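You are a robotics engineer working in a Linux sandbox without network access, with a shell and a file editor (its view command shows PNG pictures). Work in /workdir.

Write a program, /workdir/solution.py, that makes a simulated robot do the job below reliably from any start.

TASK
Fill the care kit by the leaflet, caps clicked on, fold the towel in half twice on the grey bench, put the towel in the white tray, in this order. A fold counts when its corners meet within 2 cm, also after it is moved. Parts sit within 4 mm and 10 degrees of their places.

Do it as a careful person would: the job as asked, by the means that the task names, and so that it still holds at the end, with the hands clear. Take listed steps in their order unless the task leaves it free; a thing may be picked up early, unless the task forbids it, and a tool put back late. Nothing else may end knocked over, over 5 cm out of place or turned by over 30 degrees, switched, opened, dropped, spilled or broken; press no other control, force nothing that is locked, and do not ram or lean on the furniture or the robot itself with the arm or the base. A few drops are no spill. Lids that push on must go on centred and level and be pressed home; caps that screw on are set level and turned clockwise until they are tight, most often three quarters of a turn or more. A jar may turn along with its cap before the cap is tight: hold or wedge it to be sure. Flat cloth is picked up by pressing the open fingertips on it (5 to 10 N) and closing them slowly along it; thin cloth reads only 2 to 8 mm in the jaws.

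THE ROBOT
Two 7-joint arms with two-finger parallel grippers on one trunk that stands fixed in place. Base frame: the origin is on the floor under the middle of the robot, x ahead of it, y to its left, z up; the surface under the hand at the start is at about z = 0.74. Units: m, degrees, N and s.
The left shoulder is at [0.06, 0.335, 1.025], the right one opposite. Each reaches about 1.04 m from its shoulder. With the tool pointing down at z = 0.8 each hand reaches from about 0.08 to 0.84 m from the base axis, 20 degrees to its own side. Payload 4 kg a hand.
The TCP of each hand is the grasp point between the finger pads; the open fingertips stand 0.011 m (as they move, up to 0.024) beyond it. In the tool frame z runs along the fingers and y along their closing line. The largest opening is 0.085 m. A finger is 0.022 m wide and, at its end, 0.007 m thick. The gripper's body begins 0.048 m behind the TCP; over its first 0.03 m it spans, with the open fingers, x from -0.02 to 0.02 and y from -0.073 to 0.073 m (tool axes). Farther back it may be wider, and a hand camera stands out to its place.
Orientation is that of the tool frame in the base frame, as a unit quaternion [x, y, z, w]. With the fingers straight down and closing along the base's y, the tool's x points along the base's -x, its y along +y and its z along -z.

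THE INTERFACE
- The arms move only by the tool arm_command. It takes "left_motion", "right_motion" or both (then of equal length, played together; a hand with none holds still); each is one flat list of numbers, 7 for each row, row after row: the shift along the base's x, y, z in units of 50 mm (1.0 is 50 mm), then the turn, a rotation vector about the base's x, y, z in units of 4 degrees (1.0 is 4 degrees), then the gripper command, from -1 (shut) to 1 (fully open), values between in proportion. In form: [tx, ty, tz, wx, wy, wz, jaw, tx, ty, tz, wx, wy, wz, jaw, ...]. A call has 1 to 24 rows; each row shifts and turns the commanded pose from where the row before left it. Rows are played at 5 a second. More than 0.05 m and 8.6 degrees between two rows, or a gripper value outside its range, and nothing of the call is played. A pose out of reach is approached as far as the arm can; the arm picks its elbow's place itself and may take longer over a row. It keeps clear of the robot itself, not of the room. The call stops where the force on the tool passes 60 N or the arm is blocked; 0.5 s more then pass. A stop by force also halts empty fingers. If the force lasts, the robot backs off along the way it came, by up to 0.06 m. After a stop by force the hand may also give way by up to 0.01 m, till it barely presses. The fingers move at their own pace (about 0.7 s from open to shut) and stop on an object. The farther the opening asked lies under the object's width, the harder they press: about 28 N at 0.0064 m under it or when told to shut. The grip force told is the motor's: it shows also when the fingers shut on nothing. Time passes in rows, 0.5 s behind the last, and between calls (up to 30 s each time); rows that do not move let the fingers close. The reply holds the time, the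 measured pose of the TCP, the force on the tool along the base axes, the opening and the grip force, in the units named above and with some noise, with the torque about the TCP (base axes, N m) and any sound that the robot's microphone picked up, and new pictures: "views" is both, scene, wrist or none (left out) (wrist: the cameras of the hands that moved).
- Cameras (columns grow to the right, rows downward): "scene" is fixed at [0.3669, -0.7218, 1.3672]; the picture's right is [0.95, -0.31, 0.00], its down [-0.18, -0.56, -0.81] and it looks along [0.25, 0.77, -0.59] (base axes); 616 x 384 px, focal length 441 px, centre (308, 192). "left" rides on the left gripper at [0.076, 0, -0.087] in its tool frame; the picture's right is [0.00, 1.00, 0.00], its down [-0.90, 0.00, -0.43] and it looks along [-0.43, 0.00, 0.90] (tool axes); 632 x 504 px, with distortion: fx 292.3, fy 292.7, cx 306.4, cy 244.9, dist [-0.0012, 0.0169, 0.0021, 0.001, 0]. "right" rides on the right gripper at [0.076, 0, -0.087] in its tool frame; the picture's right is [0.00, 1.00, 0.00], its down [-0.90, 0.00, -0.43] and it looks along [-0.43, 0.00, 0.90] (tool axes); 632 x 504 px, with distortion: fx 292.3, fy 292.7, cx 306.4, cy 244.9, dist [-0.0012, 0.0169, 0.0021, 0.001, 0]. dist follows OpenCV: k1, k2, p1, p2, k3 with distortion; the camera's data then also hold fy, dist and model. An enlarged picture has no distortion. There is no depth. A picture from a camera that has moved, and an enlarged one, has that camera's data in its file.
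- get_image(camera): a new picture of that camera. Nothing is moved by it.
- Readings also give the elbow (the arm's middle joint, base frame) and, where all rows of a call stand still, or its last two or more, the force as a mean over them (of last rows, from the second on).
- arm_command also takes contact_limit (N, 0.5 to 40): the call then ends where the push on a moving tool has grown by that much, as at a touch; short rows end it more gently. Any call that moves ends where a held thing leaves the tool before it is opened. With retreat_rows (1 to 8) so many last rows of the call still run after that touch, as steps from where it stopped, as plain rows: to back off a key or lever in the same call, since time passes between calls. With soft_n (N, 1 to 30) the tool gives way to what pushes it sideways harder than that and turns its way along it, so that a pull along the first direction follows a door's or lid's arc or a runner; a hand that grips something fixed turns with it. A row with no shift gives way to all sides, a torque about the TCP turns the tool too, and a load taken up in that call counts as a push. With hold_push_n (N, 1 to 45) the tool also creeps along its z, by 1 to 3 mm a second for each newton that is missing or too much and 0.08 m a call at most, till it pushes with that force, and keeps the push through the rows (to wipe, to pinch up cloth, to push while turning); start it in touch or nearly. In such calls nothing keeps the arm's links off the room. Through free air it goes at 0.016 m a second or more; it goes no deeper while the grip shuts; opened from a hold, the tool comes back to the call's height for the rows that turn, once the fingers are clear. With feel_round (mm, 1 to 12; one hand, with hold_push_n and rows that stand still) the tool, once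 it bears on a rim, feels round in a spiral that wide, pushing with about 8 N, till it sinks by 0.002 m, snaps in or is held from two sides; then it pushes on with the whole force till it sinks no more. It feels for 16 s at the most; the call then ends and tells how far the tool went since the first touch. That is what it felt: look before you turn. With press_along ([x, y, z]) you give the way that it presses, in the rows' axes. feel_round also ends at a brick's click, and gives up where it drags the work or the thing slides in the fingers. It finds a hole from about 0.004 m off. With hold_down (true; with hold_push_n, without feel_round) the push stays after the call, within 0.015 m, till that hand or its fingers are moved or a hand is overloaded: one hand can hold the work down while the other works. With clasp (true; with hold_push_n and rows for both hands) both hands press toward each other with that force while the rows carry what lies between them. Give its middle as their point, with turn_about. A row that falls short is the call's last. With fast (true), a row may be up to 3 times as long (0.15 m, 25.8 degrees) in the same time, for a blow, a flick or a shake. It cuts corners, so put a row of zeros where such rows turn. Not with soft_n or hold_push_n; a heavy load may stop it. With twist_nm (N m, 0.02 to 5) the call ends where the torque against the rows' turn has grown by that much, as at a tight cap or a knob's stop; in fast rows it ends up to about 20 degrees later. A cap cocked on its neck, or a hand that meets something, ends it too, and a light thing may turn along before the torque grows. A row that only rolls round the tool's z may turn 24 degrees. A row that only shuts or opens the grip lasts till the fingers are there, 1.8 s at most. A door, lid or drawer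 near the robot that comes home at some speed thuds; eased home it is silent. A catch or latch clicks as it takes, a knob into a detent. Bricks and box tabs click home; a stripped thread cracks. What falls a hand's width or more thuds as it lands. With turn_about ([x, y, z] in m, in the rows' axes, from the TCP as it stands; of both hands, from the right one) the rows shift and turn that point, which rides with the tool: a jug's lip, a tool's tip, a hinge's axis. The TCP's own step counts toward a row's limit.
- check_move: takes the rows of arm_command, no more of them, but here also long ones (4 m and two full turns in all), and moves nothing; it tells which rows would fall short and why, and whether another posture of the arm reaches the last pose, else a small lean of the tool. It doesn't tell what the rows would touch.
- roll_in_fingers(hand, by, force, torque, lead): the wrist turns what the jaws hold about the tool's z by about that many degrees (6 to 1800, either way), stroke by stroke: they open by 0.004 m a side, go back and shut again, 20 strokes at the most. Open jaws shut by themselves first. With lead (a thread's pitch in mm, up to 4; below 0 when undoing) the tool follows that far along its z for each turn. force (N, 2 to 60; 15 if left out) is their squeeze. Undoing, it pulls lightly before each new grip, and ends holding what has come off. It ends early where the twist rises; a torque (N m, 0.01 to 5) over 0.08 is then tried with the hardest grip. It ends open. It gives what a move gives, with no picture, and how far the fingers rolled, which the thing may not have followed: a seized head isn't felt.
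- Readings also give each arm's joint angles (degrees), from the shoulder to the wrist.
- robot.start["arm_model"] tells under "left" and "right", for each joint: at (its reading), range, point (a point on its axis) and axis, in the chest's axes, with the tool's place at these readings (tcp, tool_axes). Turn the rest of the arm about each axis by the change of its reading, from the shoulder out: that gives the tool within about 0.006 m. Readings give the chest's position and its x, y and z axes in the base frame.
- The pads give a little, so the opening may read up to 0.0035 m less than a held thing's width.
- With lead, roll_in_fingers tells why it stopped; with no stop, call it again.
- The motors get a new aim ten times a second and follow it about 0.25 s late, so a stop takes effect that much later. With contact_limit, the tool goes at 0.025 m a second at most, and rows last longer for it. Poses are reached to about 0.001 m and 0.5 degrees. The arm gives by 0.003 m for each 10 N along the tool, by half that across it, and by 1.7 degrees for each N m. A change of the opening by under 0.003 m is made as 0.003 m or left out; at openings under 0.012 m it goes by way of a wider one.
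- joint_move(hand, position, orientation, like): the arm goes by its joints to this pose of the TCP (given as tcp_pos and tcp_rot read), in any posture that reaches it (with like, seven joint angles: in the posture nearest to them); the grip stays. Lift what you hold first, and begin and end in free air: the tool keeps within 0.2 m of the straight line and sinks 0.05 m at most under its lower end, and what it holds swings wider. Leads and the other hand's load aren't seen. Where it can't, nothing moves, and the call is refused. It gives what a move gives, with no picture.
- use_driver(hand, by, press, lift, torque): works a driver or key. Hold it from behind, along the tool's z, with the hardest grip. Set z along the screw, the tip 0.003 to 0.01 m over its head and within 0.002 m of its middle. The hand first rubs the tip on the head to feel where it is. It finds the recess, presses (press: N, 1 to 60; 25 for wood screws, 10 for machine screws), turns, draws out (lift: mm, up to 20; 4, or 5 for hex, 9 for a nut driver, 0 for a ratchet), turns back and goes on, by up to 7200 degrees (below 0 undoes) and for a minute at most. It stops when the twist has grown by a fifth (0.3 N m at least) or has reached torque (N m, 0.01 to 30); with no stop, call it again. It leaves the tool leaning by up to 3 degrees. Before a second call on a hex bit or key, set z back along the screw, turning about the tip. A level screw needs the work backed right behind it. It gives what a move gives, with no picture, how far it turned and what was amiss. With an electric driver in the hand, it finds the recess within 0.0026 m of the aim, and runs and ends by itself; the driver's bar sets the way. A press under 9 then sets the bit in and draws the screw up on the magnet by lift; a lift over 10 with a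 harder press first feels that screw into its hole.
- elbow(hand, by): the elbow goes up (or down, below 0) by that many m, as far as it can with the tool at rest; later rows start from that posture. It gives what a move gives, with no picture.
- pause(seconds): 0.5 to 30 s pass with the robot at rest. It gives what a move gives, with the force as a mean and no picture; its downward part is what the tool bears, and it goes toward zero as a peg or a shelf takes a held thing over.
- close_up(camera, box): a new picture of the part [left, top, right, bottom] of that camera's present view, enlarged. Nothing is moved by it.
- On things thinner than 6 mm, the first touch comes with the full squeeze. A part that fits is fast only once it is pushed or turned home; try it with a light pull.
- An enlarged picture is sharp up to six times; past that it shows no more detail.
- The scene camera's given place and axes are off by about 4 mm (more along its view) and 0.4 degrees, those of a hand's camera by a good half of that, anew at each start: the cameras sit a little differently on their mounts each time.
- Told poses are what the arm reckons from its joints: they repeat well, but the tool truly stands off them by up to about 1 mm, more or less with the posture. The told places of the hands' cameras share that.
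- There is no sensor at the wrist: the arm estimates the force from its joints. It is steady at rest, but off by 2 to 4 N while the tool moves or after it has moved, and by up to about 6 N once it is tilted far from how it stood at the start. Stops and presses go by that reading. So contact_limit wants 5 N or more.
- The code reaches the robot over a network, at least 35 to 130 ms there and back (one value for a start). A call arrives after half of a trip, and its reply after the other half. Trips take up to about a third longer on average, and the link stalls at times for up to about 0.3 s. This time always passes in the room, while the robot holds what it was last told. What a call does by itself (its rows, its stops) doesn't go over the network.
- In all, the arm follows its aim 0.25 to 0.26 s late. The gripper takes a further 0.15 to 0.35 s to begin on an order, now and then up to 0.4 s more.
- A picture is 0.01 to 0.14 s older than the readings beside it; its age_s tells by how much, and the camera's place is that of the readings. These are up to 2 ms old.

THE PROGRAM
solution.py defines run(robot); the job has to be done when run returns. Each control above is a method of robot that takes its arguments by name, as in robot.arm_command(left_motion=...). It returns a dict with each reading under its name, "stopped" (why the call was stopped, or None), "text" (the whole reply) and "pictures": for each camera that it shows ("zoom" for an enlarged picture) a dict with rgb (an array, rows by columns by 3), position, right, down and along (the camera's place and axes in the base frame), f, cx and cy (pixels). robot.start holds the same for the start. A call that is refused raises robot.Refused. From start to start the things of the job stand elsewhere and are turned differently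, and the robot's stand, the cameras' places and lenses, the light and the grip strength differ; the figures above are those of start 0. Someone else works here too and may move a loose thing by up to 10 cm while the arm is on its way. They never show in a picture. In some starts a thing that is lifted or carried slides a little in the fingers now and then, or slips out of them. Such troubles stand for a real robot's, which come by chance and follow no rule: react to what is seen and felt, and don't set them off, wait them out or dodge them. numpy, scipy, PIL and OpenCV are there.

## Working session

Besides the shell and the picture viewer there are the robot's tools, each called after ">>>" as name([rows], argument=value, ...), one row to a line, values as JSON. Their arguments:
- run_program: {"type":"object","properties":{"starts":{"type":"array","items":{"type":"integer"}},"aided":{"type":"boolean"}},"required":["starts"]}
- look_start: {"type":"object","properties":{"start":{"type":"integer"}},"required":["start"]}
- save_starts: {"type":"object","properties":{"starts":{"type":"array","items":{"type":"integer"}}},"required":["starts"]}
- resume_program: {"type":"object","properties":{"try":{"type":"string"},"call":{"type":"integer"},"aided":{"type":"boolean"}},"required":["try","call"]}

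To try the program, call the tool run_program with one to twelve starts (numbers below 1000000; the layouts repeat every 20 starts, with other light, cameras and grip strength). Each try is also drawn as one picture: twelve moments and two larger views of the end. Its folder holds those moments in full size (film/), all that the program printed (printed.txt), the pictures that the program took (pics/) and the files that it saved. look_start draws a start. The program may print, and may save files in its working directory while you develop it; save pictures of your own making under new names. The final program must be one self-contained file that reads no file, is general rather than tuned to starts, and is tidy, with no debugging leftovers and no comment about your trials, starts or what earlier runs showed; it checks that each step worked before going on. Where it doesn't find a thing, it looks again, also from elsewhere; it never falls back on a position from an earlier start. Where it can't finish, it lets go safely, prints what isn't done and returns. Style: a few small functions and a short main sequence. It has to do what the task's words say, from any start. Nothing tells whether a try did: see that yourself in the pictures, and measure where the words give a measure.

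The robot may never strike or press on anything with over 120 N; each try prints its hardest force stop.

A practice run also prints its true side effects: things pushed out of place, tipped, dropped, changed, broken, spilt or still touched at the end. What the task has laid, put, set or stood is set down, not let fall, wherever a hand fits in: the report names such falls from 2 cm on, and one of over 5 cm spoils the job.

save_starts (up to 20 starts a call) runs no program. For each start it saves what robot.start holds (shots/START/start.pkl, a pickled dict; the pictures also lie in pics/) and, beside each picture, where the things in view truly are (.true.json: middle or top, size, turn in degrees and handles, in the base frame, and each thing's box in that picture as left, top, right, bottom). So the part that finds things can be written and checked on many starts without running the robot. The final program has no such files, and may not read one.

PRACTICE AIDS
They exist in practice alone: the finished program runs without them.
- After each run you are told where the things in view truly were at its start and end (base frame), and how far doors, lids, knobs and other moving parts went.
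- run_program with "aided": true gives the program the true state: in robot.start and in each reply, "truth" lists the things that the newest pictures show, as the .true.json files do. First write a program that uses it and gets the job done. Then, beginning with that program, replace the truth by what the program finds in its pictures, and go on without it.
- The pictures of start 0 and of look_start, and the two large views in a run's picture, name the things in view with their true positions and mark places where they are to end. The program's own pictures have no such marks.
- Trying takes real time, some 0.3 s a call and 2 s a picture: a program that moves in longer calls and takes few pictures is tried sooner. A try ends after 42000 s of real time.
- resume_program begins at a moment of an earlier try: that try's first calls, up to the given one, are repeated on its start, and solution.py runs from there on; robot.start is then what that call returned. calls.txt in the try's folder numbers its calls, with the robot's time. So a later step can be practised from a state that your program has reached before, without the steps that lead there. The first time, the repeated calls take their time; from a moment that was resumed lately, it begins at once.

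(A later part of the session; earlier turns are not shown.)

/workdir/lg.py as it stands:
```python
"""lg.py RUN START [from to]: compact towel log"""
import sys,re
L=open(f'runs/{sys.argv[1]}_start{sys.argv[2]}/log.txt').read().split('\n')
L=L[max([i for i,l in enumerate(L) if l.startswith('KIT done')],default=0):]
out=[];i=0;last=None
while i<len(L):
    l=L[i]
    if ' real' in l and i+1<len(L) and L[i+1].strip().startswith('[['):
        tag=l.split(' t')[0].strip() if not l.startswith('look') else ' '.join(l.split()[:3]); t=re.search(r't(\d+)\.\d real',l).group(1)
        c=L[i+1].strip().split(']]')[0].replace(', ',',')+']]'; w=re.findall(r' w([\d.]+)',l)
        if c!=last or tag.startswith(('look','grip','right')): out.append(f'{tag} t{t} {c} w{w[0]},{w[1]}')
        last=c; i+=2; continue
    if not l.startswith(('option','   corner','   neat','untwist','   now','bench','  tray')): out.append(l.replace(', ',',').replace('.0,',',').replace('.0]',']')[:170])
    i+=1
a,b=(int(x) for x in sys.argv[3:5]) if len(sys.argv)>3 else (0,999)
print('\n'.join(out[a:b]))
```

```bash
cd /workdir; cat src/a_base.py
```

```text
"""Fill the care kit, fold the towel twice and lay it in the tray."""
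import collections
import itertools

import cv2
import numpy as np
from scipy import ndimage
from scipy.optimize import least_squares
from scipy.spatial.transform import Rotation

HANDS = ("left", "right")
SIDE = {"left": 1.0, "right": -1.0}
SHOULDER = {"left": np.array([0.06, 0.335, 1.025]), "right": np.array([0.06, -0.335, 1.025])}
WRIST_TO_TCP = 0.31
ARM_FOLDED, ARM_REACH = 0.262, 0.715
UPPER_ARM, FOREARM = 0.42, 0.315
OPEN = 0.085
BENCH_Z = 0.74
CAMERA_IN_TOOL = np.array([0.076, 0.0, -0.087])
CAMERA_PITCH = 25.5
UP = np.array([0.0, 0.0, 1.0])
FINGERS_DOWN = Rotation.from_quat([0.0, 1.0, 0.0, 0.0])
FELL_SHORT = "the arm fell short"
STEPS = ("fill the kit", "fold the towel twice", "put the towel in the tray")


class Failed(Exception):
    """A step of the job cannot be finished."""


# ---------------------------------------------------------------- geometry

def unit(v):
    return np.asarray(v, float) / max(np.linalg.norm(v), 1e-9)


def heading(degrees):
    return np.array([np.cos(np.radians(degrees)), np.sin(np.radians(degrees))])


def bearing(v):
    return float(np.degrees(np.arctan2(v[1], v[0])))


def wrap(degrees):
    return (degrees + 180.0) % 360.0 - 180.0


def across(v):
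    return np.array([-v[1], v[0]])


def from_frame(frame, xy):
    """Base-frame places of points that are given in a frame (x, y, yaw)."""
    xy = np.asarray(xy, float)
    return frame[:2] + xy[..., :1] * heading(frame[2]) + xy[..., 1:2] * heading(frame[2] + 90)


def to_frame(frame, xy):
    return (np.asarray(xy)[..., :2] - frame[:2]) @ np.array([heading(frame[2]), heading(frame[2] + 90)]).T


def at_height(xy, z):
    xy = np.asarray(xy, float)[..., :2]
    return np.concatenate([xy, np.broadcast_to(z, xy.shape[:-1])[..., None]], axis=-1)


# ---------------------------------------------------------------- motion
# A pose is [x, y, z, yaw, lean x, lean y, opening]. The yaw is not wrapped, so that it also
# says which way round the wrist turns; at 180 the camera is on the far side of the hand.
# The lean is the horizontal direction, in degrees, that the fingers point to.

def pose(position, yaw, lean=(0.0, 0.0), opening=OPEN):
    return np.array([*position, yaw, *lean, opening], float)


def changed(p, shift=(0.0, 0.0, 0.0), z=None, opening=None):
    p = p.copy()
    p[:3] += shift
    p[2] = p[2] if z is None else z
    p[6] = p[6] if opening is None else opening
    return p


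def rotation(p):
    lean = Rotation.from_rotvec([p[5], -p[4], 0.0], degrees=True)
    return lean * Rotation.from_euler("z", p[3], degrees=True) * FINGERS_DOWN


def finger_length(opening):
    """How far the fingertips stand beyond the TCP; the linkage pushes them out as it shuts."""
    return np.sqrt(0.0575 ** 2 - (opening / 2 - 0.0055) ** 2) - 0.033


def easy_yaw(hand, xy):
    """The yaw at which the last joint is in the middle of its range."""
    return 180.0 + bearing(np.asarray(xy)[:2] - SHOULDER[hand][:2])


def stretch(hand, p, shifts=0.0):
    """Distance from the shoulder to the wrist, also with the pose shifted."""
    return np.linalg.norm(p[:3] + shifts - WRIST_TO_TCP * rotation(p).apply(UP) - SHOULDER[hand], axis=-1)


def at_ease(hand, p):
    """Whether the arm reaches a pose without standing its upper arm on end."""
    return ARM_FOLDED + 0.01 < stretch(hand, p) < ARM_REACH and stretch(hand, p, -UPPER_ARM * UP) > FOREARM + 0.03


def within_reach(hand, p, outward=None):
    """The pose, with the fingers leant away from the shoulder or toward it as far as the arm needs."""
    p = p.copy()
    outward = unit(p[:2] - SHOULDER[hand][:2]) if outward is None else outward
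    for _ in range(45):
        p[4:6] += outward * (int(stretch(hand, p) > ARM_REACH) - int(stretch(hand, p) < ARM_FOLDED))
    return p


def rows(start, path):
    """The rows of arm_command that lead from a pose through the poses of a path."""
    numbers = []
    for last, p in zip([start, *path], path):
        turn = (rotation(p) * rotation(last).inv()).as_rotvec(degrees=True)
        numbers += [*(p[:3] - last[:3]) / 0.05, *turn / 4, np.clip(2 * p[6] / OPEN - 1, -1, 1)]
    return [float(v) for v in numbers]


class Arms:
    """Keeps the commanded pose of both hands and turns poses into rows."""

    def __init__(self, robot):
        self.robot = robot
        self.reply = robot.start
        self.pose = {}
        self.snaps = 0
        self.mount = {hand: np.zeros(6) for hand in HANDS}
        for hand in HANDS:
            yaw = easy_yaw(hand, self.position(hand)) - SIDE[hand] * self.reply[hand + "_joint angles"][6]
            self.pose[hand] = pose(self.position(hand), yaw, opening=min(self.width(hand), OPEN))
            self.sync(hand)

    def position(self, hand):
        return np.array(self.reply[hand + "_tcp_pos"])

    def force(self, hand):
        return np.array(self.reply[hand + "_force"])

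    def width(self, hand):
        return self.reply[hand + "_gripper_width"]

    def sync(self, hand):
        """Take the measured pose as the commanded one."""
        old = self.pose[hand]
        turn = Rotation.from_quat(self.reply[hand + "_tcp_rot"])
        along = turn.apply(UP)
        lean = unit(along[:2]) * np.degrees(np.arccos(min(-along[2], 1.0)))
        rest = rotation(pose(UP, 0.0, lean)).inv() * turn
        yaw = -bearing(rest.apply([1.0, 0.0, 0.0]))
        self.pose[hand] = pose(self.position(hand), old[3] + wrap(yaw - old[3]), lean, old[6])

    def send(self, paths, options):
        """One call with a pose a row for each hand in paths. Returns why it did not get to their end, if so."""
        self.reply = self.robot.arm_command(**{h + "_motion": rows(self.pose[h], path) for h, path in paths.items()}, **options)
        self.pose.update({h: path[-1].copy() for h, path in paths.items()})
        self.snaps += "snap" in self.reply["text"]
        why = self.reply["stopped"] or (FELL_SHORT if any(map(self.astray, paths)) else None)
        for hand in paths if why else ():
            self.sync(hand)
        return why

    def play(self, paths, **options):
        """Play paths of any length; an arm that falls short gets a second try."""
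        for first in range(0, len(next(iter(paths.values()))), 24):
            part = {h: path[first:first + 24] for h, path in paths.items()}
            why = self.send(part, options)
            if why == FELL_SHORT:
                print("   short", {h: ((self.pose[h] - path[-1])[:6] * [1000, 1000, 1000, 1, 1, 1]).round().tolist() for h, path in part.items()})
                again = self.lines([{h: path[-1] for h, path in part.items()}], 0.03, 2)
                why = self.send({h: path[:24] for h, path in again.items()}, options)
            if why:
                return why
        return None

    def astray(self, hand):
        """Whether the hand is off its commanded pose without pressing on something."""
        turn = Rotation.from_quat(self.reply[hand + "_tcp_rot"]) * rotation(self.pose[hand]).inv()
        off = np.linalg.norm(self.position(hand) - self.pose[hand][:3]) > 0.008 or turn.magnitude() > np.radians(6)
        return off and np.linalg.norm(self.force(hand)) < 9

    def lines(self, goals, step, rest):
        """Paths that go straight through the goals, each a dict of poses by hand, then stand for rest rows."""
        paths = {hand: [self.pose[hand]] for hand in goals[0]}
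        for goal in goals:
            spans = [np.abs(goal[hand] - path[-1]) for hand, path in paths.items()]
            count = max(max(np.linalg.norm(s[:3]) / step, (s[3] + np.linalg.norm(s[4:6])) / 8.4) for s in spans)
            for hand, path in paths.items():
                path += list(np.linspace(path[-1], goal[hand], max(int(np.ceil(count - 1e-6)), 1) + 1)[1:])
        return {hand: path[1:] + path[-1:] * rest for hand, path in paths.items()}

    def move(self, *goals, step=0.04, rest=0, **options):
        return self.play(self.lines(goals, step, rest), **options)

    def go(self, hand, *poses, **options):
        return self.move(*[{hand: p} for p in poses], **options)

    def reaches(self, *goals):
        """Whether the hands could go straight through the goals, eight at the most."""
        motions = {}
        for hand in goals[0]:
            nodes = [self.pose[hand]] + [goal[hand] for goal in goals]
            motions[hand + "_motion"] = rows(nodes[0], [p for a, b in zip(nodes, nodes[1:]) for p in np.linspace(a, b, 4)[1:]])
        try:
            self.checked = self.robot.check_move(**motions)["text"]
            return "short" not in self.checked
        except self.robot.Refused:
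            return False

    def twisted(self, hand):
        """Whether the arm has wound itself round its shoulder or has turned its wrist over."""
        joints, p = self.reply[hand + "_joint angles"], self.pose[hand]
        toward = -SIDE[hand] * bearing(p[:3] - WRIST_TO_TCP * rotation(p).apply(UP) - SHOULDER[hand])
        return joints[1] < 0 or abs(joints[0] - toward) > 75 or joints[5] < 0

    def untwist(self, hand, p=None):
        """If the arm is twisted, go by its joints to a pose, or to the present one, in the usual posture."""
        if not self.twisted(hand):
            return
        p = self.pose[hand] if p is None else p
        wrist = p[:3] - WRIST_TO_TCP * rotation(p).apply(UP)
        like = [-SIDE[hand] * bearing(wrist - SHOULDER[hand]) - 15, 25, -25, 100, 10, 60, SIDE[hand] * (easy_yaw(hand, wrist) - p[3])]
        print("untwist", hand, self.reply[hand + "_joint angles"])
        try:
            self.reply = self.robot.joint_move(hand=hand, position=p[:3].tolist(), orientation=rotation(p).as_quat().tolist(),
                                               like=[float(np.clip(j, -170, 170)) for j in like])
        except self.robot.Refused as why:
            print("   now refused", why)
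            return
        print("   now", self.reply[hand + "_joint angles"], self.reply["t"])
        self.pose[hand] = changed(p, opening=self.pose[hand][6])
        self.sync(hand)

    def seen(self, hand):
        """The hand's picture from the end of the last move."""
        picture = self.reply.get("pictures", {}).get(hand) or self.robot.get_image(camera=hand)["pictures"][hand]
        return remounted(picture, self.mount[hand])

    def close_up(self, hand, picture, point, half):
        """An enlarged picture of what lies within half of a point in the hand's present picture."""
        size = np.clip(half * picture["f"] / np.linalg.norm(point - picture["position"]), 40, 200) * np.array([1.25, 1.0])
        middle = np.clip(project(picture, point), size, picture["rgb"].shape[1::-1] - size)
        reply = self.robot.close_up(camera=hand, box=[int(v) for v in (*middle - size, *middle + size)])
        return remounted(reply["pictures"]["zoom"], self.mount[hand])


# ---------------------------------------------------------------- pictures

def project(picture, points):
    """Pixels of points in the base frame."""
    d = np.asarray(points, float) - picture["position"]
    depth = np.maximum(d @ picture["along"], 1e-3)
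    x, y = d @ picture["right"] / depth, d @ picture["down"] / depth
    if "dist" in picture:
        k1, k2, p1, p2, k3 = picture["dist"]
        r2 = np.minimum(x * x + y * y, 4.0)
        gain = 1 + r2 * (k1 + r2 * (k2 + r2 * k3))
        x, y = (x * gain + 2 * p1 * x * y + p2 * (r2 + 2 * x * x),
                y * gain + p1 * (r2 + 2 * y * y) + 2 * p2 * x * y)
    return np.stack([picture["cx"] + picture["f"] * x, picture["cy"] + picture.get("fy", picture["f"]) * y], axis=-1)


def triangulate(pictures, pixels, guess):
    """The point that is seen at a pixel of each picture, and by how much the lines of sight miss it."""
    def misses(point):
        return np.concatenate([(project(p, point) - pixel) / p["f"] * np.linalg.norm(guess - p["position"]) for p, pixel in zip(pictures, pixels)])

    fit = least_squares(misses, guess, method="lm")
    return fit.x, np.abs(fit.fun).max()


def sample(image, pixels, outside=0.0):
    """Values of an image at pixels (rows by columns by 2) that count from the picture's corner."""
    pixels = (pixels - 0.5).astype(np.float32)
    return cv2.remap(image, pixels[..., 0], pixels[..., 1], cv2.INTER_LINEAR,
                     borderMode=cv2.BORDER_CONSTANT, borderValue=[outside] * 4)


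class Plan:
    """A square grid on a level plane; the first index runs along x, the second along y."""

    def __init__(self, centre, half, cell, z):
        self.cell, self.z = cell, z
        self.size = 2 * int(round(half / cell)) + 1
        self.origin = np.asarray(centre, float)[:2] - cell * (self.size // 2)
        self.points = at_height(self.place(np.moveaxis(np.indices((self.size, self.size)), 0, -1)), z)

    def place(self, index):
        return self.origin + self.cell * np.asarray(index)

    def index(self, xy):
        return (np.asarray(xy)[..., :2] - self.origin) / self.cell

    def draw(self, picture, image, outside=0.0):
        return sample(image, project(picture, self.points), outside)


def remounted(picture, mount):
    """The picture with its camera shifted and turned in its own axes."""
    axes = np.array([picture["right"], picture["down"], picture["along"]])
    right, down, along = Rotation.from_rotvec(mount[3:]).as_matrix().T @ axes
    return dict(picture, position=picture["position"] + mount[:3] @ axes, right=right, down=down, along=along)


def in_view(picture, pixels):
    """Which pixels lie in the picture and clear of the fingers."""
    rows, columns = picture["rgb"].shape[:2]
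    fingers = (pixels[..., 1] > picture["cy"] + 25) & ("dist" in picture)
    return (pixels > 2).all(axis=-1) & (pixels < [columns - 2, rows - 2]).all(axis=-1) & ~fingers


def steps_seen(picture, frame, model, reach):
    """Where the steps from dark to light of a model (rows of x, y, z and the way to the light side) are seen:
    model points, pixels and normals in m a pixel. Also how many of the model's points were in view."""
    model = np.array(model)
    points = at_height(from_frame(frame, model), model[:, 2])
    outward = at_height(from_frame(frame * [0, 0, 1], model[:, 3:]), 0.0)
    offsets = np.linspace(-reach, reach, 41)
    lines = project(picture, points[:, None] + offsets[:, None] * outward[:, None])
    rise = np.gradient(sample(cv2.GaussianBlur(picture["rgb"].mean(axis=2), (0, 0), 0.7), lines), offsets, axis=1)
    peak = rise.argmax(axis=1)
    weight = np.maximum(rise - 0.5 * rise.max(axis=1, keepdims=True), 0) * (np.abs(offsets - offsets[peak, None]) < 0.0015)
    found = points + outward * (weight @ offsets / (weight.sum(axis=1) + 1e-9))[:, None]
    pixels = project(picture, found)
    tangent = project(picture, found + 0.001 * np.cross(outward, UP)) - pixels
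    scale = np.linalg.norm(found - picture["position"], axis=1) / picture["f"] / (np.linalg.norm(tangent, axis=1) + 1e-9)
    visible = in_view(picture, lines).all(axis=1)
    seen = visible & (peak > 1) & (peak < 39) & (rise.max(axis=1) > 12 * np.percentile(picture["rgb"][::8, ::8], 80))
    return model[seen, :3], pixels[seen], (tangent[:, ::-1] * [-1, 1] * scale[:, None])[seen], visible.sum()


def fit_edges(model_of, pictures, frame, mount, reach):
    """The frame of a thing with straight edges, the camera's mounting error (refined only from
    several pictures), and the share of the edges in view that agree with them."""
    steps = np.diag([0.001, 0.001, 0.4, 0.001, 0.001, 0.001, 0.003, 0.003, 0.003])[:9 if len(pictures) > 1 else 3]
    state = np.r_[frame, mount]
    for width in (reach, max(reach / 2, 0.003), 0.003, 0.002):
        edges = [steps_seen(remounted(p, state[3:]), state[:3], model_of(state[:3], p["position"]), width) for p in pictures]

        def gaps(trial):
            return 1000 * np.concatenate([
                ((project(remounted(picture, trial[3:]), at_height(from_frame(trial, model), model[:, 2])) - pixels) * normals).sum(axis=1)
                for picture, (model, pixels, normals, _) in zip(pictures, edges)])

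        def misfit(change):
            trial, soft = state + change @ steps, 200 * width
            return np.r_[soft * np.arctan(gaps(trial) / soft), 0.2 * change[:3], 500 * trial[3:6], 400 * trial[6:]]

        state = state + least_squares(misfit, np.zeros(len(steps)), max_nfev=15).x @ steps
    return state[:3], state[3:], np.sum(np.abs(gaps(state)) < 1.5) / (sum(edge[3] for edge in edges) + 15)


def bench_colour(picture):
    """The colour of the commonest plain, nearly grey surface in a picture."""
    rgb = cv2.GaussianBlur(picture["rgb"].astype(np.float32), (0, 0), 2)[::4, ::4].reshape(-1, 3) + 4
    tint = np.log(rgb[:, [0, 2]] / rgb[:, [1]])
    grey = (np.abs(tint).max(axis=1) < 0.28) & (rgb[:, 1] > 0.5 * np.percentile(rgb[:, 1], 90))
    if grey.sum() < 50:
        return np.full(3, 160.0)
    votes, *edges = np.histogram2d(*tint[grey].T, bins=56, range=[[-0.28, 0.28]] * 2)
    peak = np.unravel_index(ndimage.gaussian_filter(votes, 1.0).argmax(), votes.shape)
    mode = np.array([edge[k] + 0.005 for edge, k in zip(edges, peak)])
    return np.median(rgb[grey & (np.abs(tint - mode).max(axis=1) < 0.04)], axis=0)


def balanced(picture, white=None, blur=0.8):
    """The picture's colours relative to the bench's."""
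    rgb = cv2.GaussianBlur(picture["rgb"].astype(np.float32), (0, 0), blur) + 4
    return (rgb / (bench_colour(picture) if white is None else white)).astype(np.float32)


def view_pose(target, distance, yaw, lean=0.0, off_axis=0.0, opening=OPEN):
    """A pose whose camera has the target off_axis degrees above the middle of its picture.
    The fingers lean toward the camera's side by lean degrees."""
    p = pose(UP, yaw, -lean * heading(yaw), opening)
    angle = np.radians(CAMERA_PITCH - off_axis)
    p[:3] = target - rotation(p).apply(CAMERA_IN_TOOL + distance * np.array([-np.sin(angle), 0.0, np.cos(angle)]))
    return p
```

```bash
cd /workdir; cat src/c_towel.py
```

```text
# ---------------------------------------------------------------- the towel

TOWEL_SIDE = 0.297
PLY = 0.0012
PRESS = 9.0
BITE = 0.044
TILT, FLAT = 45.0, 72.0
AHEAD, DEPTH = 0.024, 0.022
FLAPS = {"clean": 0.07, "creased": 0.082, "missed": 0.092}
CLEAR_OF_EDGE = ((0.05, 0.09, 40), (0.065, 0.03, FLAT), (0.055, -0.04, 90))
WEDGE = ((0.004, -0.04, 100), (0.004, -0.024, 100), (0.011, -0.014, 100), (0.011, -0.006, 100), (0.003, 0.0, 100), (0.003, 0.001, FLAT))
SHORT_WEDGE = ((0.004, -0.04, 100), (0.004, -0.016, 100), (0.006, -0.008, 100), (0.003, 0.0, 100), (0.003, 0.009, 80), (-0.007, 0.009, FLAT))
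PEEL = ((0.04, 0.03, 40), (0.12, 0.04, 0), (0.25, 0.042, -35), (0.63, 0.042, -40),
        (0.8, 0.038, -40), (0.95, 0.03, -40), (1.0, 0.018, -40), (1.0, 0.014, -40))
LIFT = ((0.0, 0.02, FLAT, 0), (0.1, 0.08, 45, 0), (0.35, 0.17, 12, 15), (0.6, 0.23, -4, 50), (1.0, 0.25, -10, 90))
LAY = ((1.0, 1.8, 1.0), (1.0, 1.0, 1.0), (0.7, 0.8, 0.85), (0.4, 0.58, 0.55), (0.15, 0.3, 0.2), (0.0, 0.0, 0.0))
SWERVE = {0: -4.0, 90: 4.0, -90: -2.0}
LAY_TILTS = ((48, 45), (45, 37), (43, 29), (41, 21), (42, 45), (36, 42))
OUT_OF_TRAY = (0.045, 0.01, 9.0)
STACK_GRIP = (0.015, 0.032)
THICKNESS = {1: (0.0008, 0.0025), 2: (0.0021, 0.006), 4: (0.0034, 0.008)}
X, Y = np.eye(2)

# How the left hand takes so many layers over the bench's left edge: how far from their corner,
# with what overhang in each try, and with the towel at what angle.
EdgeGrip = collections.namedtuple("EdgeGrip", "layers ahead overhangs angle")
CLEAN = EdgeGrip(1, 0.031, (0.027, 0.017, 0.027), 0.0)
CREASED = EdgeGrip(1, 0.03, (0.017, 0.027, 0.014), 0.0)
STRIP = EdgeGrip(2, 0.058, (0.027, 0.031, 0.035), 0.0)
SQUARE = EdgeGrip(4, 0.049, (0.031, 0.031, 0.031), -8.0)


class Spoilt(Exception):
    """The towel is not held or does not lie as it should."""


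def bench_edges(corner, camera):
    """The bench's front and left edges, from the corner where they meet; from outside, its side would confuse."""
    x, y = to_frame(corner, camera)
    run = np.linspace(0.01, 0.4, 60)
    return [(0, -s, BENCH_Z, 1, 0) for s in run[:60 if x > 0 else 1]] + [(s, 0, BENCH_Z, 0, -1) for s in run[:60 if y < 0 else 1]]


def find_bench(picture):
    """The bench's front left corner as a frame, or None."""
    plan = Plan((0.4, 0.3), 0.45, 0.004, BENCH_Z)
    red, _, blue = np.moveaxis(plan.draw(picture, balanced(picture), 1e-3), -1, 0)
    grey = np.clip((blue - 0.45) / 0.25, 0, 1) * np.clip((1.15 - red / blue) / 0.1, 0, 1)
    clear = ndimage.minimum_filter(in_view(picture, project(picture, plan.points)), 7)
    front, left = [clear * sign * ndimage.gaussian_filter(grey, 1.0, order=order) for sign, order in ((1, (1, 0)), (-1, (0, 1)))]
    strength = np.minimum(ndimage.uniform_filter1d(front, 31, axis=1, origin=15), ndimage.uniform_filter1d(left, 31, axis=0, origin=-15))
    return np.r_[plan.place(np.unravel_index(strength.argmax(), strength.shape)), 0.0] if strength.max() > 0.15 else None


def warmth(picture, white=None):
    rgb = balanced(picture, white)
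    return np.log(rgb[..., 0] / rgb[..., 2])


def sight_ends(picture):
    """Where the lines of sight of an enlarged picture meet the level of the bench."""
    v, u = np.indices(picture["rgb"].shape[:2])[..., None] + 0.5
    sight = picture["f"] * picture["along"] + (u - picture["cx"]) * picture["right"] + (v - picture["cy"]) * picture["down"]
    return picture["position"] + sight * (BENCH_Z - picture["position"][2]) / np.minimum(sight[..., 2:], -1.0)


def lowest_point(picture, mask, place, reach):
    """The lowest pixel of a picture's mask within reach of a place, or None."""
    scale = picture["f"] / np.linalg.norm(place - picture["position"])
    labels = ndimage.label(mask, np.ones((3, 3)))[0]
    pixels = np.argwhere((labels > 0) & (np.bincount(labels.ravel())[labels] > 300))[:, ::-1] + 0.5
    pixels = pixels[np.linalg.norm(pixels - project(picture, place), axis=1) < reach * scale]
    if not len(pixels):
        return None
    return pixels[pixels[:, 1] > pixels[:, 1].max() - 0.001 * scale].mean(axis=0) + [0.0, 0.001 * scale]


def outline(plan, mask):
    """The outline of the largest patch, counter-clockwise, one point a millimetre, and its area."""
    contours, _ = cv2.findContours((mask > 0.5).astype(np.uint8), cv2.RETR_EXTERNAL, cv2.CHAIN_APPROX_NONE)
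    if not contours:
        return None, 0.0
    points = plan.place(max(contours, key=cv2.contourArea)[:, 0, ::-1])
    area = 0.5 * np.sum(points[:, 0] * np.roll(points[:, 1], -1) - points[:, 1] * np.roll(points[:, 0], -1))
    points = ndimage.gaussian_filter1d(points[::1 if area > 0 else -1], 1.5, axis=0, mode="wrap")
    points = np.vstack([points, points[:1]])
    run = np.r_[0, np.cumsum(np.linalg.norm(np.diff(points, axis=0), axis=1))]
    even = np.arange(0, max(run[-1], 0.002), 0.001)
    return np.stack([np.interp(even, run, points[:, k]) for k in (0, 1)], axis=1), abs(area)


def line_through(points):
    """A point and the direction of the best line, and the points' scatter about it."""
    middle = points.mean(axis=0)
    direction = np.linalg.svd(points - middle, full_matrices=False)[2][0]
    direction *= np.sign(direction @ (points[-1] - points[0])) or 1.0
    return middle, direction, np.std((points - middle) @ across(direction))


def crossing(p, u, q, v):
    return p + u * ((q - p) @ across(v)) / (u @ across(v))


class Tip:
    """A convex bend of the outline, with how much it looks like a corner of the towel."""

    def __init__(self, points, index):
        self.index = index
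        before = line_through(stretch_of(points, index - 45, 40))
        after = line_through(stretch_of(points, index + 6, 40))
        self.angle = 180.0 - wrap(bearing(after[1]) - bearing(before[1]))
        self.inward = unit(across(before[1]) + across(after[1]))
        self.place = points[index]
        self.quality = 0.0
        if 50 < self.angle < 135:
            apex = crossing(*before[:2], *after[:2])
            gap = np.linalg.norm(apex - points[index])
            self.quality = np.exp(-0.5 * (((self.angle - 90) / 14) ** 2 + (max(gap - 0.003, 0) / 0.004) ** 2
                                          + (max(before[2], after[2]) / 0.0015) ** 2))
            if gap < 0.006:
                self.place = apex


def tips(points):
    if points is None or len(points) < 100:
        return []
    ahead, behind = np.roll(points, -16, axis=0) - points, points - np.roll(points, 16, axis=0)
    turn = np.degrees(np.arctan2(behind[:, 0] * ahead[:, 1] - behind[:, 1] * ahead[:, 0], (ahead * behind).sum(axis=1)))
    peaks = (turn == ndimage.maximum_filter1d(turn, 31, mode="wrap")) & (turn > 28)
    return [Tip(points, int(i)) for i in np.flatnonzero(peaks)]


def tip_near(points, place, inward, reach):
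    """The outermost tip of an outline near a place, or None."""
    found = [t for t in tips(points) if t.inward @ inward > 0.7 and np.linalg.norm(t.place - place) < reach]
    print("   corner", [((t.place * 1000).round().tolist(), round(t.angle), round(float(t.quality), 2)) for t in found])
    return min(found, key=lambda t: t.place @ inward, default=None)


def stretch_of(points, first, count):
    """So many points of the outline from the first on, backward if the count is negative."""
    return points.take(range(first, first + count, np.sign(count)), axis=0, mode="wrap")


def bulge(points):
    """How far a stretch of the outline strays from its chord."""
    return np.abs((points - points[0]) @ across(unit(points[-1] - points[0]))).max()


def near_corners(points, found):
    """The near left and near right corners, if a whole edge runs between them and the right side edge is straight; else None."""
    for right in found:
        if 68 < right.angle < 100 and right.quality > 0.3 and abs(bearing(right.inward) - 45) < 30 \
                and bulge(stretch_of(points, right.index, 110)) < 0.008:
            for left in found:
                run, span = (right.index - left.index) % len(points), np.linalg.norm(left.place - right.place)
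                if 0.272 < span < 0.31 and run < 325 and 60 < left.angle < 115 and bulge(stretch_of(points, left.index, run)) < 0.03:
                    return [Corner(h, t.place, wrap(bearing(t.inward) + SIDE[h] * 45)) for h, t in zip(HANDS, (left, right))]
    return None


def outermost(points, corner, reach):
    """The point of the outline that lies farthest out at a corner, within reach of it, and how much of the corner is missing there."""
    axes = np.array([corner.point(1, 0), corner.point(0, 1)]) - corner.place
    near = [] if points is None else points[np.linalg.norm(points - corner.place, axis=1) < reach]
    if not len(near):
        raise Spoilt("a corner is not where it should be")
    place = near[(near @ axes.sum(axis=0)).argmin()]
    local = (points - place) @ axes.T
    edges = [local[(np.abs(local[:, k] - 0.055) < 0.025) & (local[:, 1 - k] < 0.02), 1 - k] for k in (0, 1)]
    return place, -0.707 * sum(np.median(edge) for edge in edges if len(edge))


def edge_points(points, first, last):
    """Two points of an edge that runs from one index of the outline to a later one, as tips."""
    ends = [Tip(points, index % len(points)) for index in (first, last)]
    inward = 0.707 * across(unit(points[ends[1].index] - points[ends[0].index]))
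    for end in ends:
        end.place, end.inward, end.quality = points[end.index], inward, 0.0
    return ends


def grips(points, found, combed):
    """Pairs of tips to lift the towel by, each with its worth; from the first to the second the towel is on the left.
    A whole edge is best. A corner's edge brings a whole edge out; once the towel is combed, its nearest tip is a corner.
    Edges are taken well away from their corners, which a pinch would crease. A heap is taken by its longest, sharpest lobes."""
    middle, area = points.mean(axis=0), cv2.contourArea(points.astype(np.float32))
    for a in found:
        for b in found:
            run, span = (b.index - a.index) % len(points), np.linalg.norm(b.place - a.place)
            if 0.25 < span < 0.325 and run < 350 and bulge(stretch_of(points, a.index, run)) < 0.025 and area > 0.05 \
                    and max(abs(a.angle - 90), abs(b.angle - 90)) < 28 and max(a.quality, b.quality) > 0.3:
                yield (3 + a.quality + b.quality - abs(span - TOWEL_SIDE) / 0.04, *edge_points(points, a.index + 55, b.index - 55))
            elif 0.08 < span and run < len(points) / 2:
                lobes = sum(min(np.linalg.norm(t.place - middle), 0.13) - max(t.angle, 45) / 1000 for t in (a, b))
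                yield 10 * lobes - 5 * span - 0.6, a, b
        trailing = combed and a.angle < 115 and a.place[0] < points[:, 0].min() + 0.005
        for way in (1, -1) * int(trailing or a.quality > 0.35):
            arm = next((n for n in range(60, 260, 5) if bulge(stretch_of(points, a.index, way * n)) > 0.004 + 3e-5 * n), 260)
            if arm > 125 or trailing:
                far = np.clip(arm - 15, 130, 230)
                ends = edge_points(points, *sorted(a.index + way * n for n in (min(far - 95, 55), far)))
                yield (1 + 0.5 * max(a.quality, trailing) + arm / 400 + 0.15 * (ends[way > 0].place[1] > a.place[1]), *ends)


def ranked(points, found, combed, creased):
    """The grips with their worth, the best first. The near edge, which was combed last, is the likeliest to be clean.
    The creased side of the towel should not come to the left hand."""
    options = []
    for worth, a, b in grips(points, found, combed):
        for grip in (Grip(a, b, 1.0), Grip(b, a, -1.0)):
            _, angle, _, inward = grip.line()
            bonus = 0.3 * inward[0] * (worth > 1) - 0.3 * max(creased @ heading(angle), 0.0) - 0.02 * abs(angle - 90) / 90
            options += [(worth + bonus, grip)] * int(abs(angle - 90) < 115)
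    return sorted(options, key=lambda option: -option[0])


def quad(points):
    """The outline's outermost points toward its four corners: near left, near right, far left, far right."""
    turn = cv2.minAreaRect((points * 1000).astype(np.float32))[2]
    ahead = heading((turn + 45) % 90 - 45)
    return np.array([points[np.argmax(points @ (x * ahead + y * across(ahead)))] for x in (-1, 1) for y in (1, -1)])


def neat(points, area, length):
    """Whether an outline is that of the towel folded to half its side by this length, with nothing standing out."""
    sides = np.sort(cv2.minAreaRect((points * 1000).astype(np.float32))[1]) / 1000 if area > 0.01 else np.zeros(2)
    print("   neat", (sides * 1000).round().tolist(), round(area, 4), round(area / max(sides.prod(), 1e-6), 3))
    return (np.abs(sides - [TOWEL_SIDE / 2, length] - 0.008) < 0.022).all() and area > 0.82 * sides.prod()


def touch_pose(xy, up, yaw, lean, opening):
    """The pose with the lowest edge of the fingertips up above the bench at xy."""
    p = pose(at_height(xy, BENCH_Z + up), yaw, lean, opening)
    return changed(p, 0.009 * np.sin(np.radians(np.linalg.norm(lean))) * UP - finger_length(opening) * rotation(p).apply(UP))


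def level_pose(hand, xy, up, yaw, opening=0.0, lean=(0.0, 0.0)):
    """The touch pose, leant further as the arm's reach needs; open fingertips stay level."""
    away = unit(xy - SHOULDER[hand][:2])
    p = within_reach(hand, touch_pose(xy, up, yaw, lean, opening), heading(yaw) * np.sign(heading(yaw) @ away) if opening else away)
    return touch_pose(xy, up, yaw, p[4:6], opening)


def pad_pose(corner, layers):
    """The left hand with its open fingertips just inside a near left corner of so many layers: one behind the other,
    or, to turn the folded towel, on both sides of its diagonal."""
    if layers == 4:
        return level_pose("left", corner.point(0.068, 0.074), layers * PLY, 135 + corner.angle, OPEN)
    p = touch_pose(corner.point(0.06, 0.047), layers * PLY, 270 + corner.angle, (0.0, 0.0), OPEN)
    return within_reach("left", p, heading(corner.angle))


def fingertip(p, side=0.0):
    """The point between the fingertips or, with a side, the end of that pad."""
    return p[:3] + rotation(p).apply([0.0, side * p[6] / 2, finger_length(p[6])])


def opened(p, opening, side=0.0):
    """The pose with another opening in which that fingertip keeps its place."""
    new = changed(p, opening=opening)
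    return changed(new, fingertip(p, side) - fingertip(new, side))


def face_pose(hand, xy, up, angle, opening=0.0, tilt=TILT, roll=0.0, back=0.0):
    """The hand at its own side of the towel, whose side edges run at angle, with the fingers leant inward
    by tilt and backward by back. The end of the lower pad is up above the bench at xy."""
    p = pose(UP, 180 + angle + SIDE[hand] * roll, tilt * heading(angle - SIDE[hand] * 90) - back * heading(angle), opening)
    return changed(p, at_height(xy, BENCH_Z + up) - fingertip(p, -SIDE[hand]))


def eased(hand, poses_of):
    """The poses that poses_of gives for the least backward lean at which the arm is at ease in them all."""
    options = map(poses_of, sorted(range(-20, 40), key=abs))
    return next((poses for poses in options if all(at_ease(hand, p) for p in poses)), poses_of(0))


def easy_face_pose(hand, xy, up, angle, tilt=TILT, roll=0.0, back=0.0):
    return eased(hand, lambda more: [face_pose(hand, xy, up, angle, 0.0, tilt, roll, back + more)])[0]


class Corner:
    """A near corner of the towel on a hand's side."""

    def __init__(self, hand, place, angle):
        self.hand, self.place, self.angle = hand, place, angle

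    def point(self, ahead, inward):
        return self.place + ahead * heading(self.angle) + inward * heading(self.angle - SIDE[self.hand] * 90)


class Grip:
    """A tip for each hand. The towel lies to the right of the line from the right hand to the left one, if the way is 1."""
    inset = {"left": 0.026, "right": 0.026}

    def __init__(self, left, right, way):
        self.ends, self.way = {"left": left, "right": right}, way

    def line(self):
        """Centre, angle and span of two pinches just inside the tips, and the direction into the towel."""
        left, right = [t.place + self.inset[h] * t.inward for h, t in self.ends.items()]
        return (left + right) / 2, 90 + wrap(bearing(left - right) - 90), np.linalg.norm(left - right), -self.way * across(unit(left - right))
```

```bash
cd /workdir; for s in 350 353; do echo "== $s"; python3 lg.py 078 $s | grep -v "^flank\|^   flank\|tip err\|^find\|^slid\|^under\|^held\|^pressed\|^gripped\|^rightgrip\|^lifted\|^drawn\|   edge" | cut -c1-150; done
```

```text
== 350
KIT done 0.0
look area 0.0215 t24 [[502,-65,4],[443,29,1],[315,-55,1],[375,-122,1]] w85.3,85.3
[([331,-143],95,0.37),([509,-88],117,0.08),([531,-51],77,0.45),([454,52],41,0.0),([345,23],116,0.03),([289,-82],114,0.16)]
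shut t35 [[486,-69,14],[438,17,1],[315,-54,1],[374,-123,1]] w4.4,7.5
span 0.176
look area 0.0661 t64 [[538,-36,10],[559,118,1],[290,191,2],[325,-101,1]] w83.7,85.3
[([323,-102],85,0.85),([553,-56],111,0.09),([563,-34],106,0.06),([557,150],96,0.71),([288,192],90,0.99)]
    right off [[-22,1,-26]] w 1.6
PROVOKED L
Beginning anew: provoked
look area 0.0662 t115 [[504,-59,1],[583,192,19],[311,284,-5],[318,-11,1]] w85.3,85.3
[([316,-12],91,0.87),([502,-60],76,0.57),([586,195],110,0.22),([310,253],92,0.98)]
shut t125 [[498,-60,1],[583,193,19],[313,272,-3],[344,-3,4]] w2.3,2.1
span 0.155
look area 0.0796 t149 [[290,-106,12],[272,182,1],[566,210,2],[527,-78,4]] w85.3,85.3
[([288,-109],76,0.59),([556,-80],87,0.93),([567,209],89,0.92),([272,174],102,0.42)]
    right off [[-22,2,-29]] w 1.6
Beginning anew: the left hand did not get the towel's edge
look area 0.0435 t285 [[318,-22,22],[294,211,1],[499,272,-26],[450,4,3]] w85.3,85.3
[([292,207],95,0.69),([311,-27],76,0.53),([476,1],89,0.97)]
shut t296 [[385,-6,27],[311,198,1],[490,276,-28],[449,6,4]] w8.1,7.5
span 0.124
look area 0.0576 t321 [[532,-84,27],[488,119,8],[353,199,2],[410,-86,4]] w82.7,82.7
[([409,-89],87,0.85),([540,-87],94,0.02),([566,-80],79,0.02),([538,218],116,0.17),([353,198],91,0.99)]
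shut t332 [[535,-85,26],[487,119,7],[373,191,23],[438,-74,1]] w7.5,8.3
!! stopped in row 4 (left hand): the held thing left the tool; the commanded pose is now the measured one {'left': [0.4,0.145,0.804,281.365,0,0,0],'ri
SPOILT stopped in row 4 (left hand): the held thing left the tool; the commanded pose is now the measured one
look area 0.0576 t340 [[538,-85,27],[486,122,3],[352,201,1],[401,-83,1]] w82.7,85.3
[([399,-86],79,0.41),([546,-87],87,0.02),([570,-80],77,0.02),([538,219],117,0.15),([351,201],88,0.98)]
shut t351 [[540,-86,27],[483,123,2],[374,191,22],[414,-56,11]] w5.2,3.1
span 0.178
look area 0.0792 t376 [[292,-115,6],[278,181,1],[572,197,12],[530,-86,5]] w85.3,83.2
[([291,-116],75,0.56),([559,-90],86,0.89),([576,199],69,0.31),([275,176],88,0.82)]
    right off [[-21,1,-25]] w 1.6
    left off [[-20,0,-22]] w 2.1
span 0.251
off t454 [[586,-67,1],[588,218,14],[293,235,1],[290,-59,1]] w17.9,17.7
look area 0.0848 t467 [[586,-67,1],[588,218,14],[293,235,1],[290,-59,1]] w84.8,85.3
[([287,-61],85,0.83),([583,-68],78,0.62),([591,220],82,0.78),([292,234],90,0.97)]
    right off [[-25,0,-28]] w 2.1
    left off [[-28,-3,-22]] w 2.1
span 0.242
off t545 [[290,-68,7],[293,225,1],[592,221,5],[532,-63,10]] w17.7,17.7
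look area 0.0789 t559 [[290,-68,7],[293,225,1],[592,221,5],[532,-63,11]] w85.3,85.3
Not done: fold the towel twice,put the towel in the tray (dev time limit).

== 353
KIT done 0.0
look area 0.0235 t24 [[625,-23,4],[596,74,1],[448,35,1],[487,-46,1]] w85.3,85.3
[([444,-58],95,0.49),([628,-45],118,0.13),([658,-12],82,0.75),([616,109],61,0.03),([480,95],120,0.08),([416,19],109,0.4)]
shut t34 [[618,-27,7],[589,66,1],[448,35,1],[486,-47,1]] w2.7,3.7
span 0.185
look area 0.0717 t61 [[613,5,11],[610,184,1],[361,243,1],[395,-43,1]] w83.6,85.3
[([396,-46],84,0.86),([634,-14],116,0.09),([630,215],115,0.15),([363,242],92,0.99)]
    right off [[-27,4,-21]] w 1.7
    left off [[-29,1,-22]] w 2.0
span 0.245
off t137 [[393,-5,21],[371,278,1],[668,278,1],[665,-10,5]] w17.7,17.7
look area 0.0853 t142 [[393,-5,21],[371,278,1],[668,278,1],[665,-10,5]] w85.3,85.3
[([387,-12],90,0.48),([668,-14],82,0.76),([668,280],89,0.98),([374,277],73,0.28)]
    right off [[-8,-3,-62]] w 1.7
Beginning anew: the left hand did not get the towel's edge
look area 0.0724 t206 [[367,0,22],[302,254,1],[587,326,-6],[593,32,5]] w85.3,84.7
[([365,-15],69,0.27),([594,29],83,0.83)]
shut t218 [[371,-4,21],[303,257,1],[588,316,-2],[584,42,1]] w6.8,2.7
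span 0.137
look area 0.0815 t242 [[357,-41,15],[350,246,1],[624,203,3],[644,-34,1]] w85.3,83.6
[([351,-46],77,0.61),([647,-36],80,0.65),([646,224],97,0.53),([348,245],80,0.7)]
    right off [[-34,2,-26]] w 1.7
    left off [[-23,-11,-22]] w 2.0
span 0.243
off t318 [[676,-12,1],[672,275,10],[377,276,7],[384,-18,1]] w17.7,17.7
look area 0.0850 t331 [[676,-12,1],[672,275,10],[377,276,7],[384,-18,1]] w85.3,85.3
[([384,-20],83,0.78),([678,-12],83,0.79),([677,278],82,0.81),([378,277],91,0.98)]
    right off [[-24,3,-24]] w 1.7
    left off [[-28,3,-26]] w 2.0
span 0.24
off t407 [[374,-11,7],[370,283,1],[667,285,1],[668,-3,2]] w17.7,17.7
look area 0.0850 t420 [[374,-11,7],[370,283,1],[667,285,1],[668,-3,2]] w84.7,85.3
[([373,-11],78,0.7),([669,-6],83,0.78),([668,285],91,0.97),([368,284],80,0.67)]
    right off [[-26,1,-21]] w 2.0
    left off [[-23,-11,-23]] w 1.7
span 0.247
arc t493 [[502,10,126],[491,274,121],[395,290,4],[394,-2,1]] w1.7,2.0
   near err [([0,-2],'z',4,'gap',2),([8,-4],'z',1,'gap',5)] 295
arc t495 [[442,7,90],[428,284,83],[394,290,4],[395,-2,1]] w1.7,2.0
PROVOKED B
   near err [([1,0],'z',4,'gap',20),([7,-3],'z',1,'gap',3)] 295
off t505 [[684,-21,1],[720,263,9],[425,293,4],[408,0,1]] w17.7,17.7
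Beginning anew: the corners are not clean
look area 0.0823 t518 [[684,-21,1],[720,263,9],[425,293,4],[408,0,1]] w84.7,85.3
Not done: fold the towel twice,put the towel in the tray (dev time limit).
```

```bash
cd /workdir; for r in 070 077 078; do for d in runs/${r}_start*; do s=${d##*start}; echo -n "$r $s: "; python3 lg.py $r $s | grep -o "^PROVOKED.*\|^Beginning anew.*\|^SPOILT.\{0,40\}\|^span [0-9.]*\|right off .*\|left off .*\|^Not done.*(.*" | sed 's/right off /R/; s/left off /L/; s/ w [0-9.]*//; s/Beginning anew: /ANEW /; s/span 0\./s/' | sed 's/\],\[.*/../; s/\[\[/(/; s/\]\]/)/' | cut -c1-45 | tr '\n' ' '; echo; done; done
```

```text
070 320: s175 R(-23,0,-23) L(-30,0,-19) s246 R(-28,-7,-27) L(-20,0,-22) s246 L(-59,-6,-14.. L(-43,-1,-36.. R(-25,0,-20.. 
070 321: s19 R(-24,0,-23) L(-28,0,-25) s247 R(-28,-3,-24) L(-21,1,-22) s239 L(-55,-6,-15.. L(-36,-3,-34.. R(-25,0,-13.. Not done: put the towel in the tray (the towe 
070 322: s189 R(-25,0,-25) L(-28,1,-20) s245 R(-27,-4,-24) L(-21,3,-24) s249 L(-56,-8,-21.. L(-35,0,-34.. R(-25,2,-15.. 
070 323: s163 R(-21,1,-28) L(-29,1,-21) s244 R(-22,2,-22) L(-21,-8,-13) s246 L(-51,-1,-14.. L(-37,-16,-35.. R(-24,14,-20.. 
070 324: s174 R(-23,2,-22) L(-27,2,-20) s247 R(-22,1,-24) L(-20,2,-23) s251 L(-56,-5,-21.. L(-38,-3,-37.. R(-31,3,-15.. Not done: put the towel in the tray (the towe 
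070 325: s179 R(-25,0,-20) L(-30,2,-25) s238 R(-30,0,-24) L(-20,2,-23) s244 L(-58,1,-18.. L(-38,5,-29.. R(-20,1,-16.. 
070 326: s173 R(-19,9,-39) ANEW the left hand did not get the towel's ed s248 R(-24,0,-24) L(-20,8,-11) s249 R(-18,-11,-22) L(-21,11,-27) s243 L(-66,2,-25.. L(-42,-4,-33.. R(-27,-2,-24.. 
070 327: s205 R(-23,0,-20) L(-27,0,-21) s251 R(-25,1,-21) L(-21,2,-24) s254 L(-58,-6,-22.. L(-39,-7,-42.. R(-31,3,-19.. 
070 328: s151 R(-24,1,-22) L(-31,-5,-27) s242 R(-25,0,-23) L(-23,2,-18) s26 L(-57,-5,-23.. L(-38,-6,-46.. R(-38,3,-22.. 
070 329: Not done: fill the kit,fold the towel twice,p 
070 330: s181 R(-24,1,-20) L(-30,3,-26) s244 R(-29,-2,-20) L(-24,1,-17) s254 L(-56,-7,-23.. L(-35,2,-36.. R(-27,0,-15.. 
070 331: s15 R(-25,1,-24) L(-28,6,-22) s241 R(-32,3,-19) L(-22,1,-15) s249 L(-58,1,-13.. L(-36,4,-34.. R(-25,1,-13.. 
077 332: s194 R(-24,2,-22) L(-30,3,-24) s244 R(-28,-3,-21) L(-24,-7,-23) s25 L(-55,-6,-23.. L(-45,-1,-35.. R(-24,1,-26.. 
077 333: s206 R(-23,2,-21) L(-27,0,-24) s243 R(-28,0,-25) L(-25,-1,-26) s243 L(-54,-10,-21.. L(-38,1,-29.. R(-22,0,-18.. 
077 334: s162 R(-26,7,-20) L(-30,0,-20) s246 R(-22,1,-25) L(-23,0,-19) s247 L(-61,-6,-15.. L(-41,-5,-22.. R(-18,1,-23.. 
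077 335: s164 R(-19,12,-24) L(-30,2,-21) s241 R(-23,1,-22) L(-19,-10,-15) s241 L(-54,-3,-11.. L(-42,-5,-29.. R(-22,1,-25.. 
077 336: s153 s252 s269 s239 ANEW the right hand did not get the corner s255 R(-23,1,-23) L(-16,-12,-20) s24 R(-22,3,-23) L(-24,0,-25) s249 L(-34,-17,-24.. L(-42,-4,-29.. R(-22,1,-24.. 
077 337: s133 R(-24,-1,-21) L(-30,1,-22) s246 R(-22,1,-19) L(-15,-14,-20) s243 L(-47,-7,-19.. L(-44,-11,-29.. R(-19,1,-25.. 
077 338: s184 R(-24,-1,-22) L(-30,-1,-21) s244 R(-25,1,-19) L(-18,-10,-21) s245 L(-54,-9,-19.. L(-36,-2,-42.. R(-30,1,-21.. 
077 339: s152 R(-24,3,-21) L(-31,1,-21) s248 R(-26,-1,-23) L(-16,-11,-15) s25 L(-49,-8,-21.. L(-43,1,-27.. R(-18,0,-26.. 
077 340: s18 R(-24,2,-25) L(-31,1,-20) s248 R(-23,0,-25) L(-24,2,-13) s253 L(-56,-6,-18.. L(-42,-3,-33.. R(-23,1,-27.. Not done: put the towel in the tray (the towe 
077 341: s175 ANEW the right hand did not get the corner s17 s227 s265 R(-24,2,-21) L(-24,0,-25) s251 R(-34,12,-26) L(-22,-8,-18) s249 L(-19,-9,4.. L(-39,-10,-20.. R(-24,14,-11.. 
077 342: s171 R(-26,1,-21) L(-29,2,-24) s245 R(-29,1,-20) L(-25,-7,-24) s245 L(-55,-6,-19.. L(-41,1,-30.. R(-24,0,-22.. 
077 343: s163 R(-26,1,-22) L(-29,1,-20) s249 R(-26,-11,-23) L(-10,12,-5) s252 L(-46,9,-18.. L(-47,-1,-31.. R(-20,-1,-29.. 
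078 344: s191 R(-28,4,-20) PROVOKED L ANEW provoked s131 R(-26,-2,-20) L(-24,1,-21) s248 R(-30,2,-30) L(-29,0,-22) s236 R(-24,1,-22) L(-24,-1,-24) s25 L(-50,-5,-24.. Not done: put the towel in the tray (dev stop 
078 345: s188 R(-26,0,-25) L(-27,1,-23) s241 PROVOKED R PROVOKED R PROVOKED R ANEW the right hand did not get the corner s179 R(-27,1,-25) L(-26,-5,-25) s243 R(-27,2,-26) L(-27,0,-24) s24 R(-25,0,-25) L(-25,-1,-23) s242 L(-54,-2,-14.. Not done: put the towel in the tray (dev stop 
078 346: s175 R(-23,10,-29) L(-30,0,-19) s238 R(-21,5,-26) PROVOKED L ANEW provoked s179 R(-26,1,-25) L(-19,-10,-15) s246 s188 R(-13,9,-35) L(-31,-2,-7) s239 s181 s172 Not done: fold the towel twice,put the towel  
078 347: s147 s173 R(-20,0,-23) L(-29,-1,-23) s251 R(-26,18,-24) L(-29,-2,-22) s241 PROVOKED B ANEW the corners are not clean R(-22,1,-28) L(-30,-2,-19) s245 L(-40,-19,-9.. Not done: put the towel in the tray (dev stop 
078 348: s17 s092 PROVOKED P SPOILT stopped in row 4 (left hand): the held s179 R(-26,4,-28) L(-29,-3,-18) s314 Not done: fold the towel twice,put the towel  
078 349: s165 PROVOKED R PROVOKED R PROVOKED R ANEW the right hand did not get the corner s112 R(-23,0,-24) L(-24,-9,-22) s24 R(-23,2,-22) L(-28,-2,-24) s245 R(-22,2,-23) L(-24,0,-23) s245 L(-52,0,-23.. Not done: put the towel in the tray (dev stop 
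078 350: s176 R(-22,1,-26) PROVOKED L ANEW provoked s155 R(-22,2,-29) ANEW the left hand did not get the towel's ed s124 SPOILT stopped in row 4 (left hand): the held s178 R(-21,1,-25) L(-20,0,-22) s251 R(-25,0,-28) L(-28,-3,-22) s242 Not done: fold the towel twice,put the towel  
078 351: s16 R(-25,0,-26) L(-30,5,-20) s242 PROVOKED R PROVOKED R PROVOKED R ANEW the right hand did not get the corner s178 R(-29,-1,-27) L(-24,1,-24) s241 R(-24,0,-27) L(-28,-1,-24) s241 R(-28,-6,-26) L(-26,-3,-22) s241 L(-56,-8,-24.. Not done: put the towel in the tray (dev stop 
078 352: s193 R(-23,2,-26) L(-31,-1,-17) s246 R(-26,2,-24) PROVOKED L ANEW provoked s181 R(-24,1,-25) L(-25,-6,-15) s252 R(-26,0,-24) L(-30,2,-22) s242 R(-25,1,-24) L(-18,-11,-13) s247 L(-47,-1,-14.. Not done: put the towel in the tray (dev stop 
078 353: s185 R(-27,4,-21) L(-29,1,-22) s245 R(-8,-3,-62) ANEW the left hand did not get the towel's ed s137 R(-34,2,-26) L(-23,-11,-22) s243 R(-24,3,-24) L(-28,3,-26) s24 R(-26,1,-21) L(-23,-11,-23) s247 PROVOKED B ANEW the corners are not clean Not done: fold the towel twice,put the towel  
078 354: s157 PROVOKED P s179 R(-32,-5,-27) L(-27,-2,-19) s25 R(-22,-1,-23) L(-27,-2,-18) s246 R(-25,0,-19) L(-24,2,-20) s254 L(-53,-4,-22.. Not done: put the towel in the tray (dev stop 
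078 355: s173 PROVOKED R PROVOKED R PROVOKED R ANEW the right hand did not get the corner s119 R(-25,-6,-22) L(-15,-12,-18) s244 R(-23,10,-21) L(-28,-2,-23) s24 R(-23,0,-20) L(-16,-13,-17) s247 L(-45,-1,-10.. Not done: put the towel in the tray (dev stop 
```

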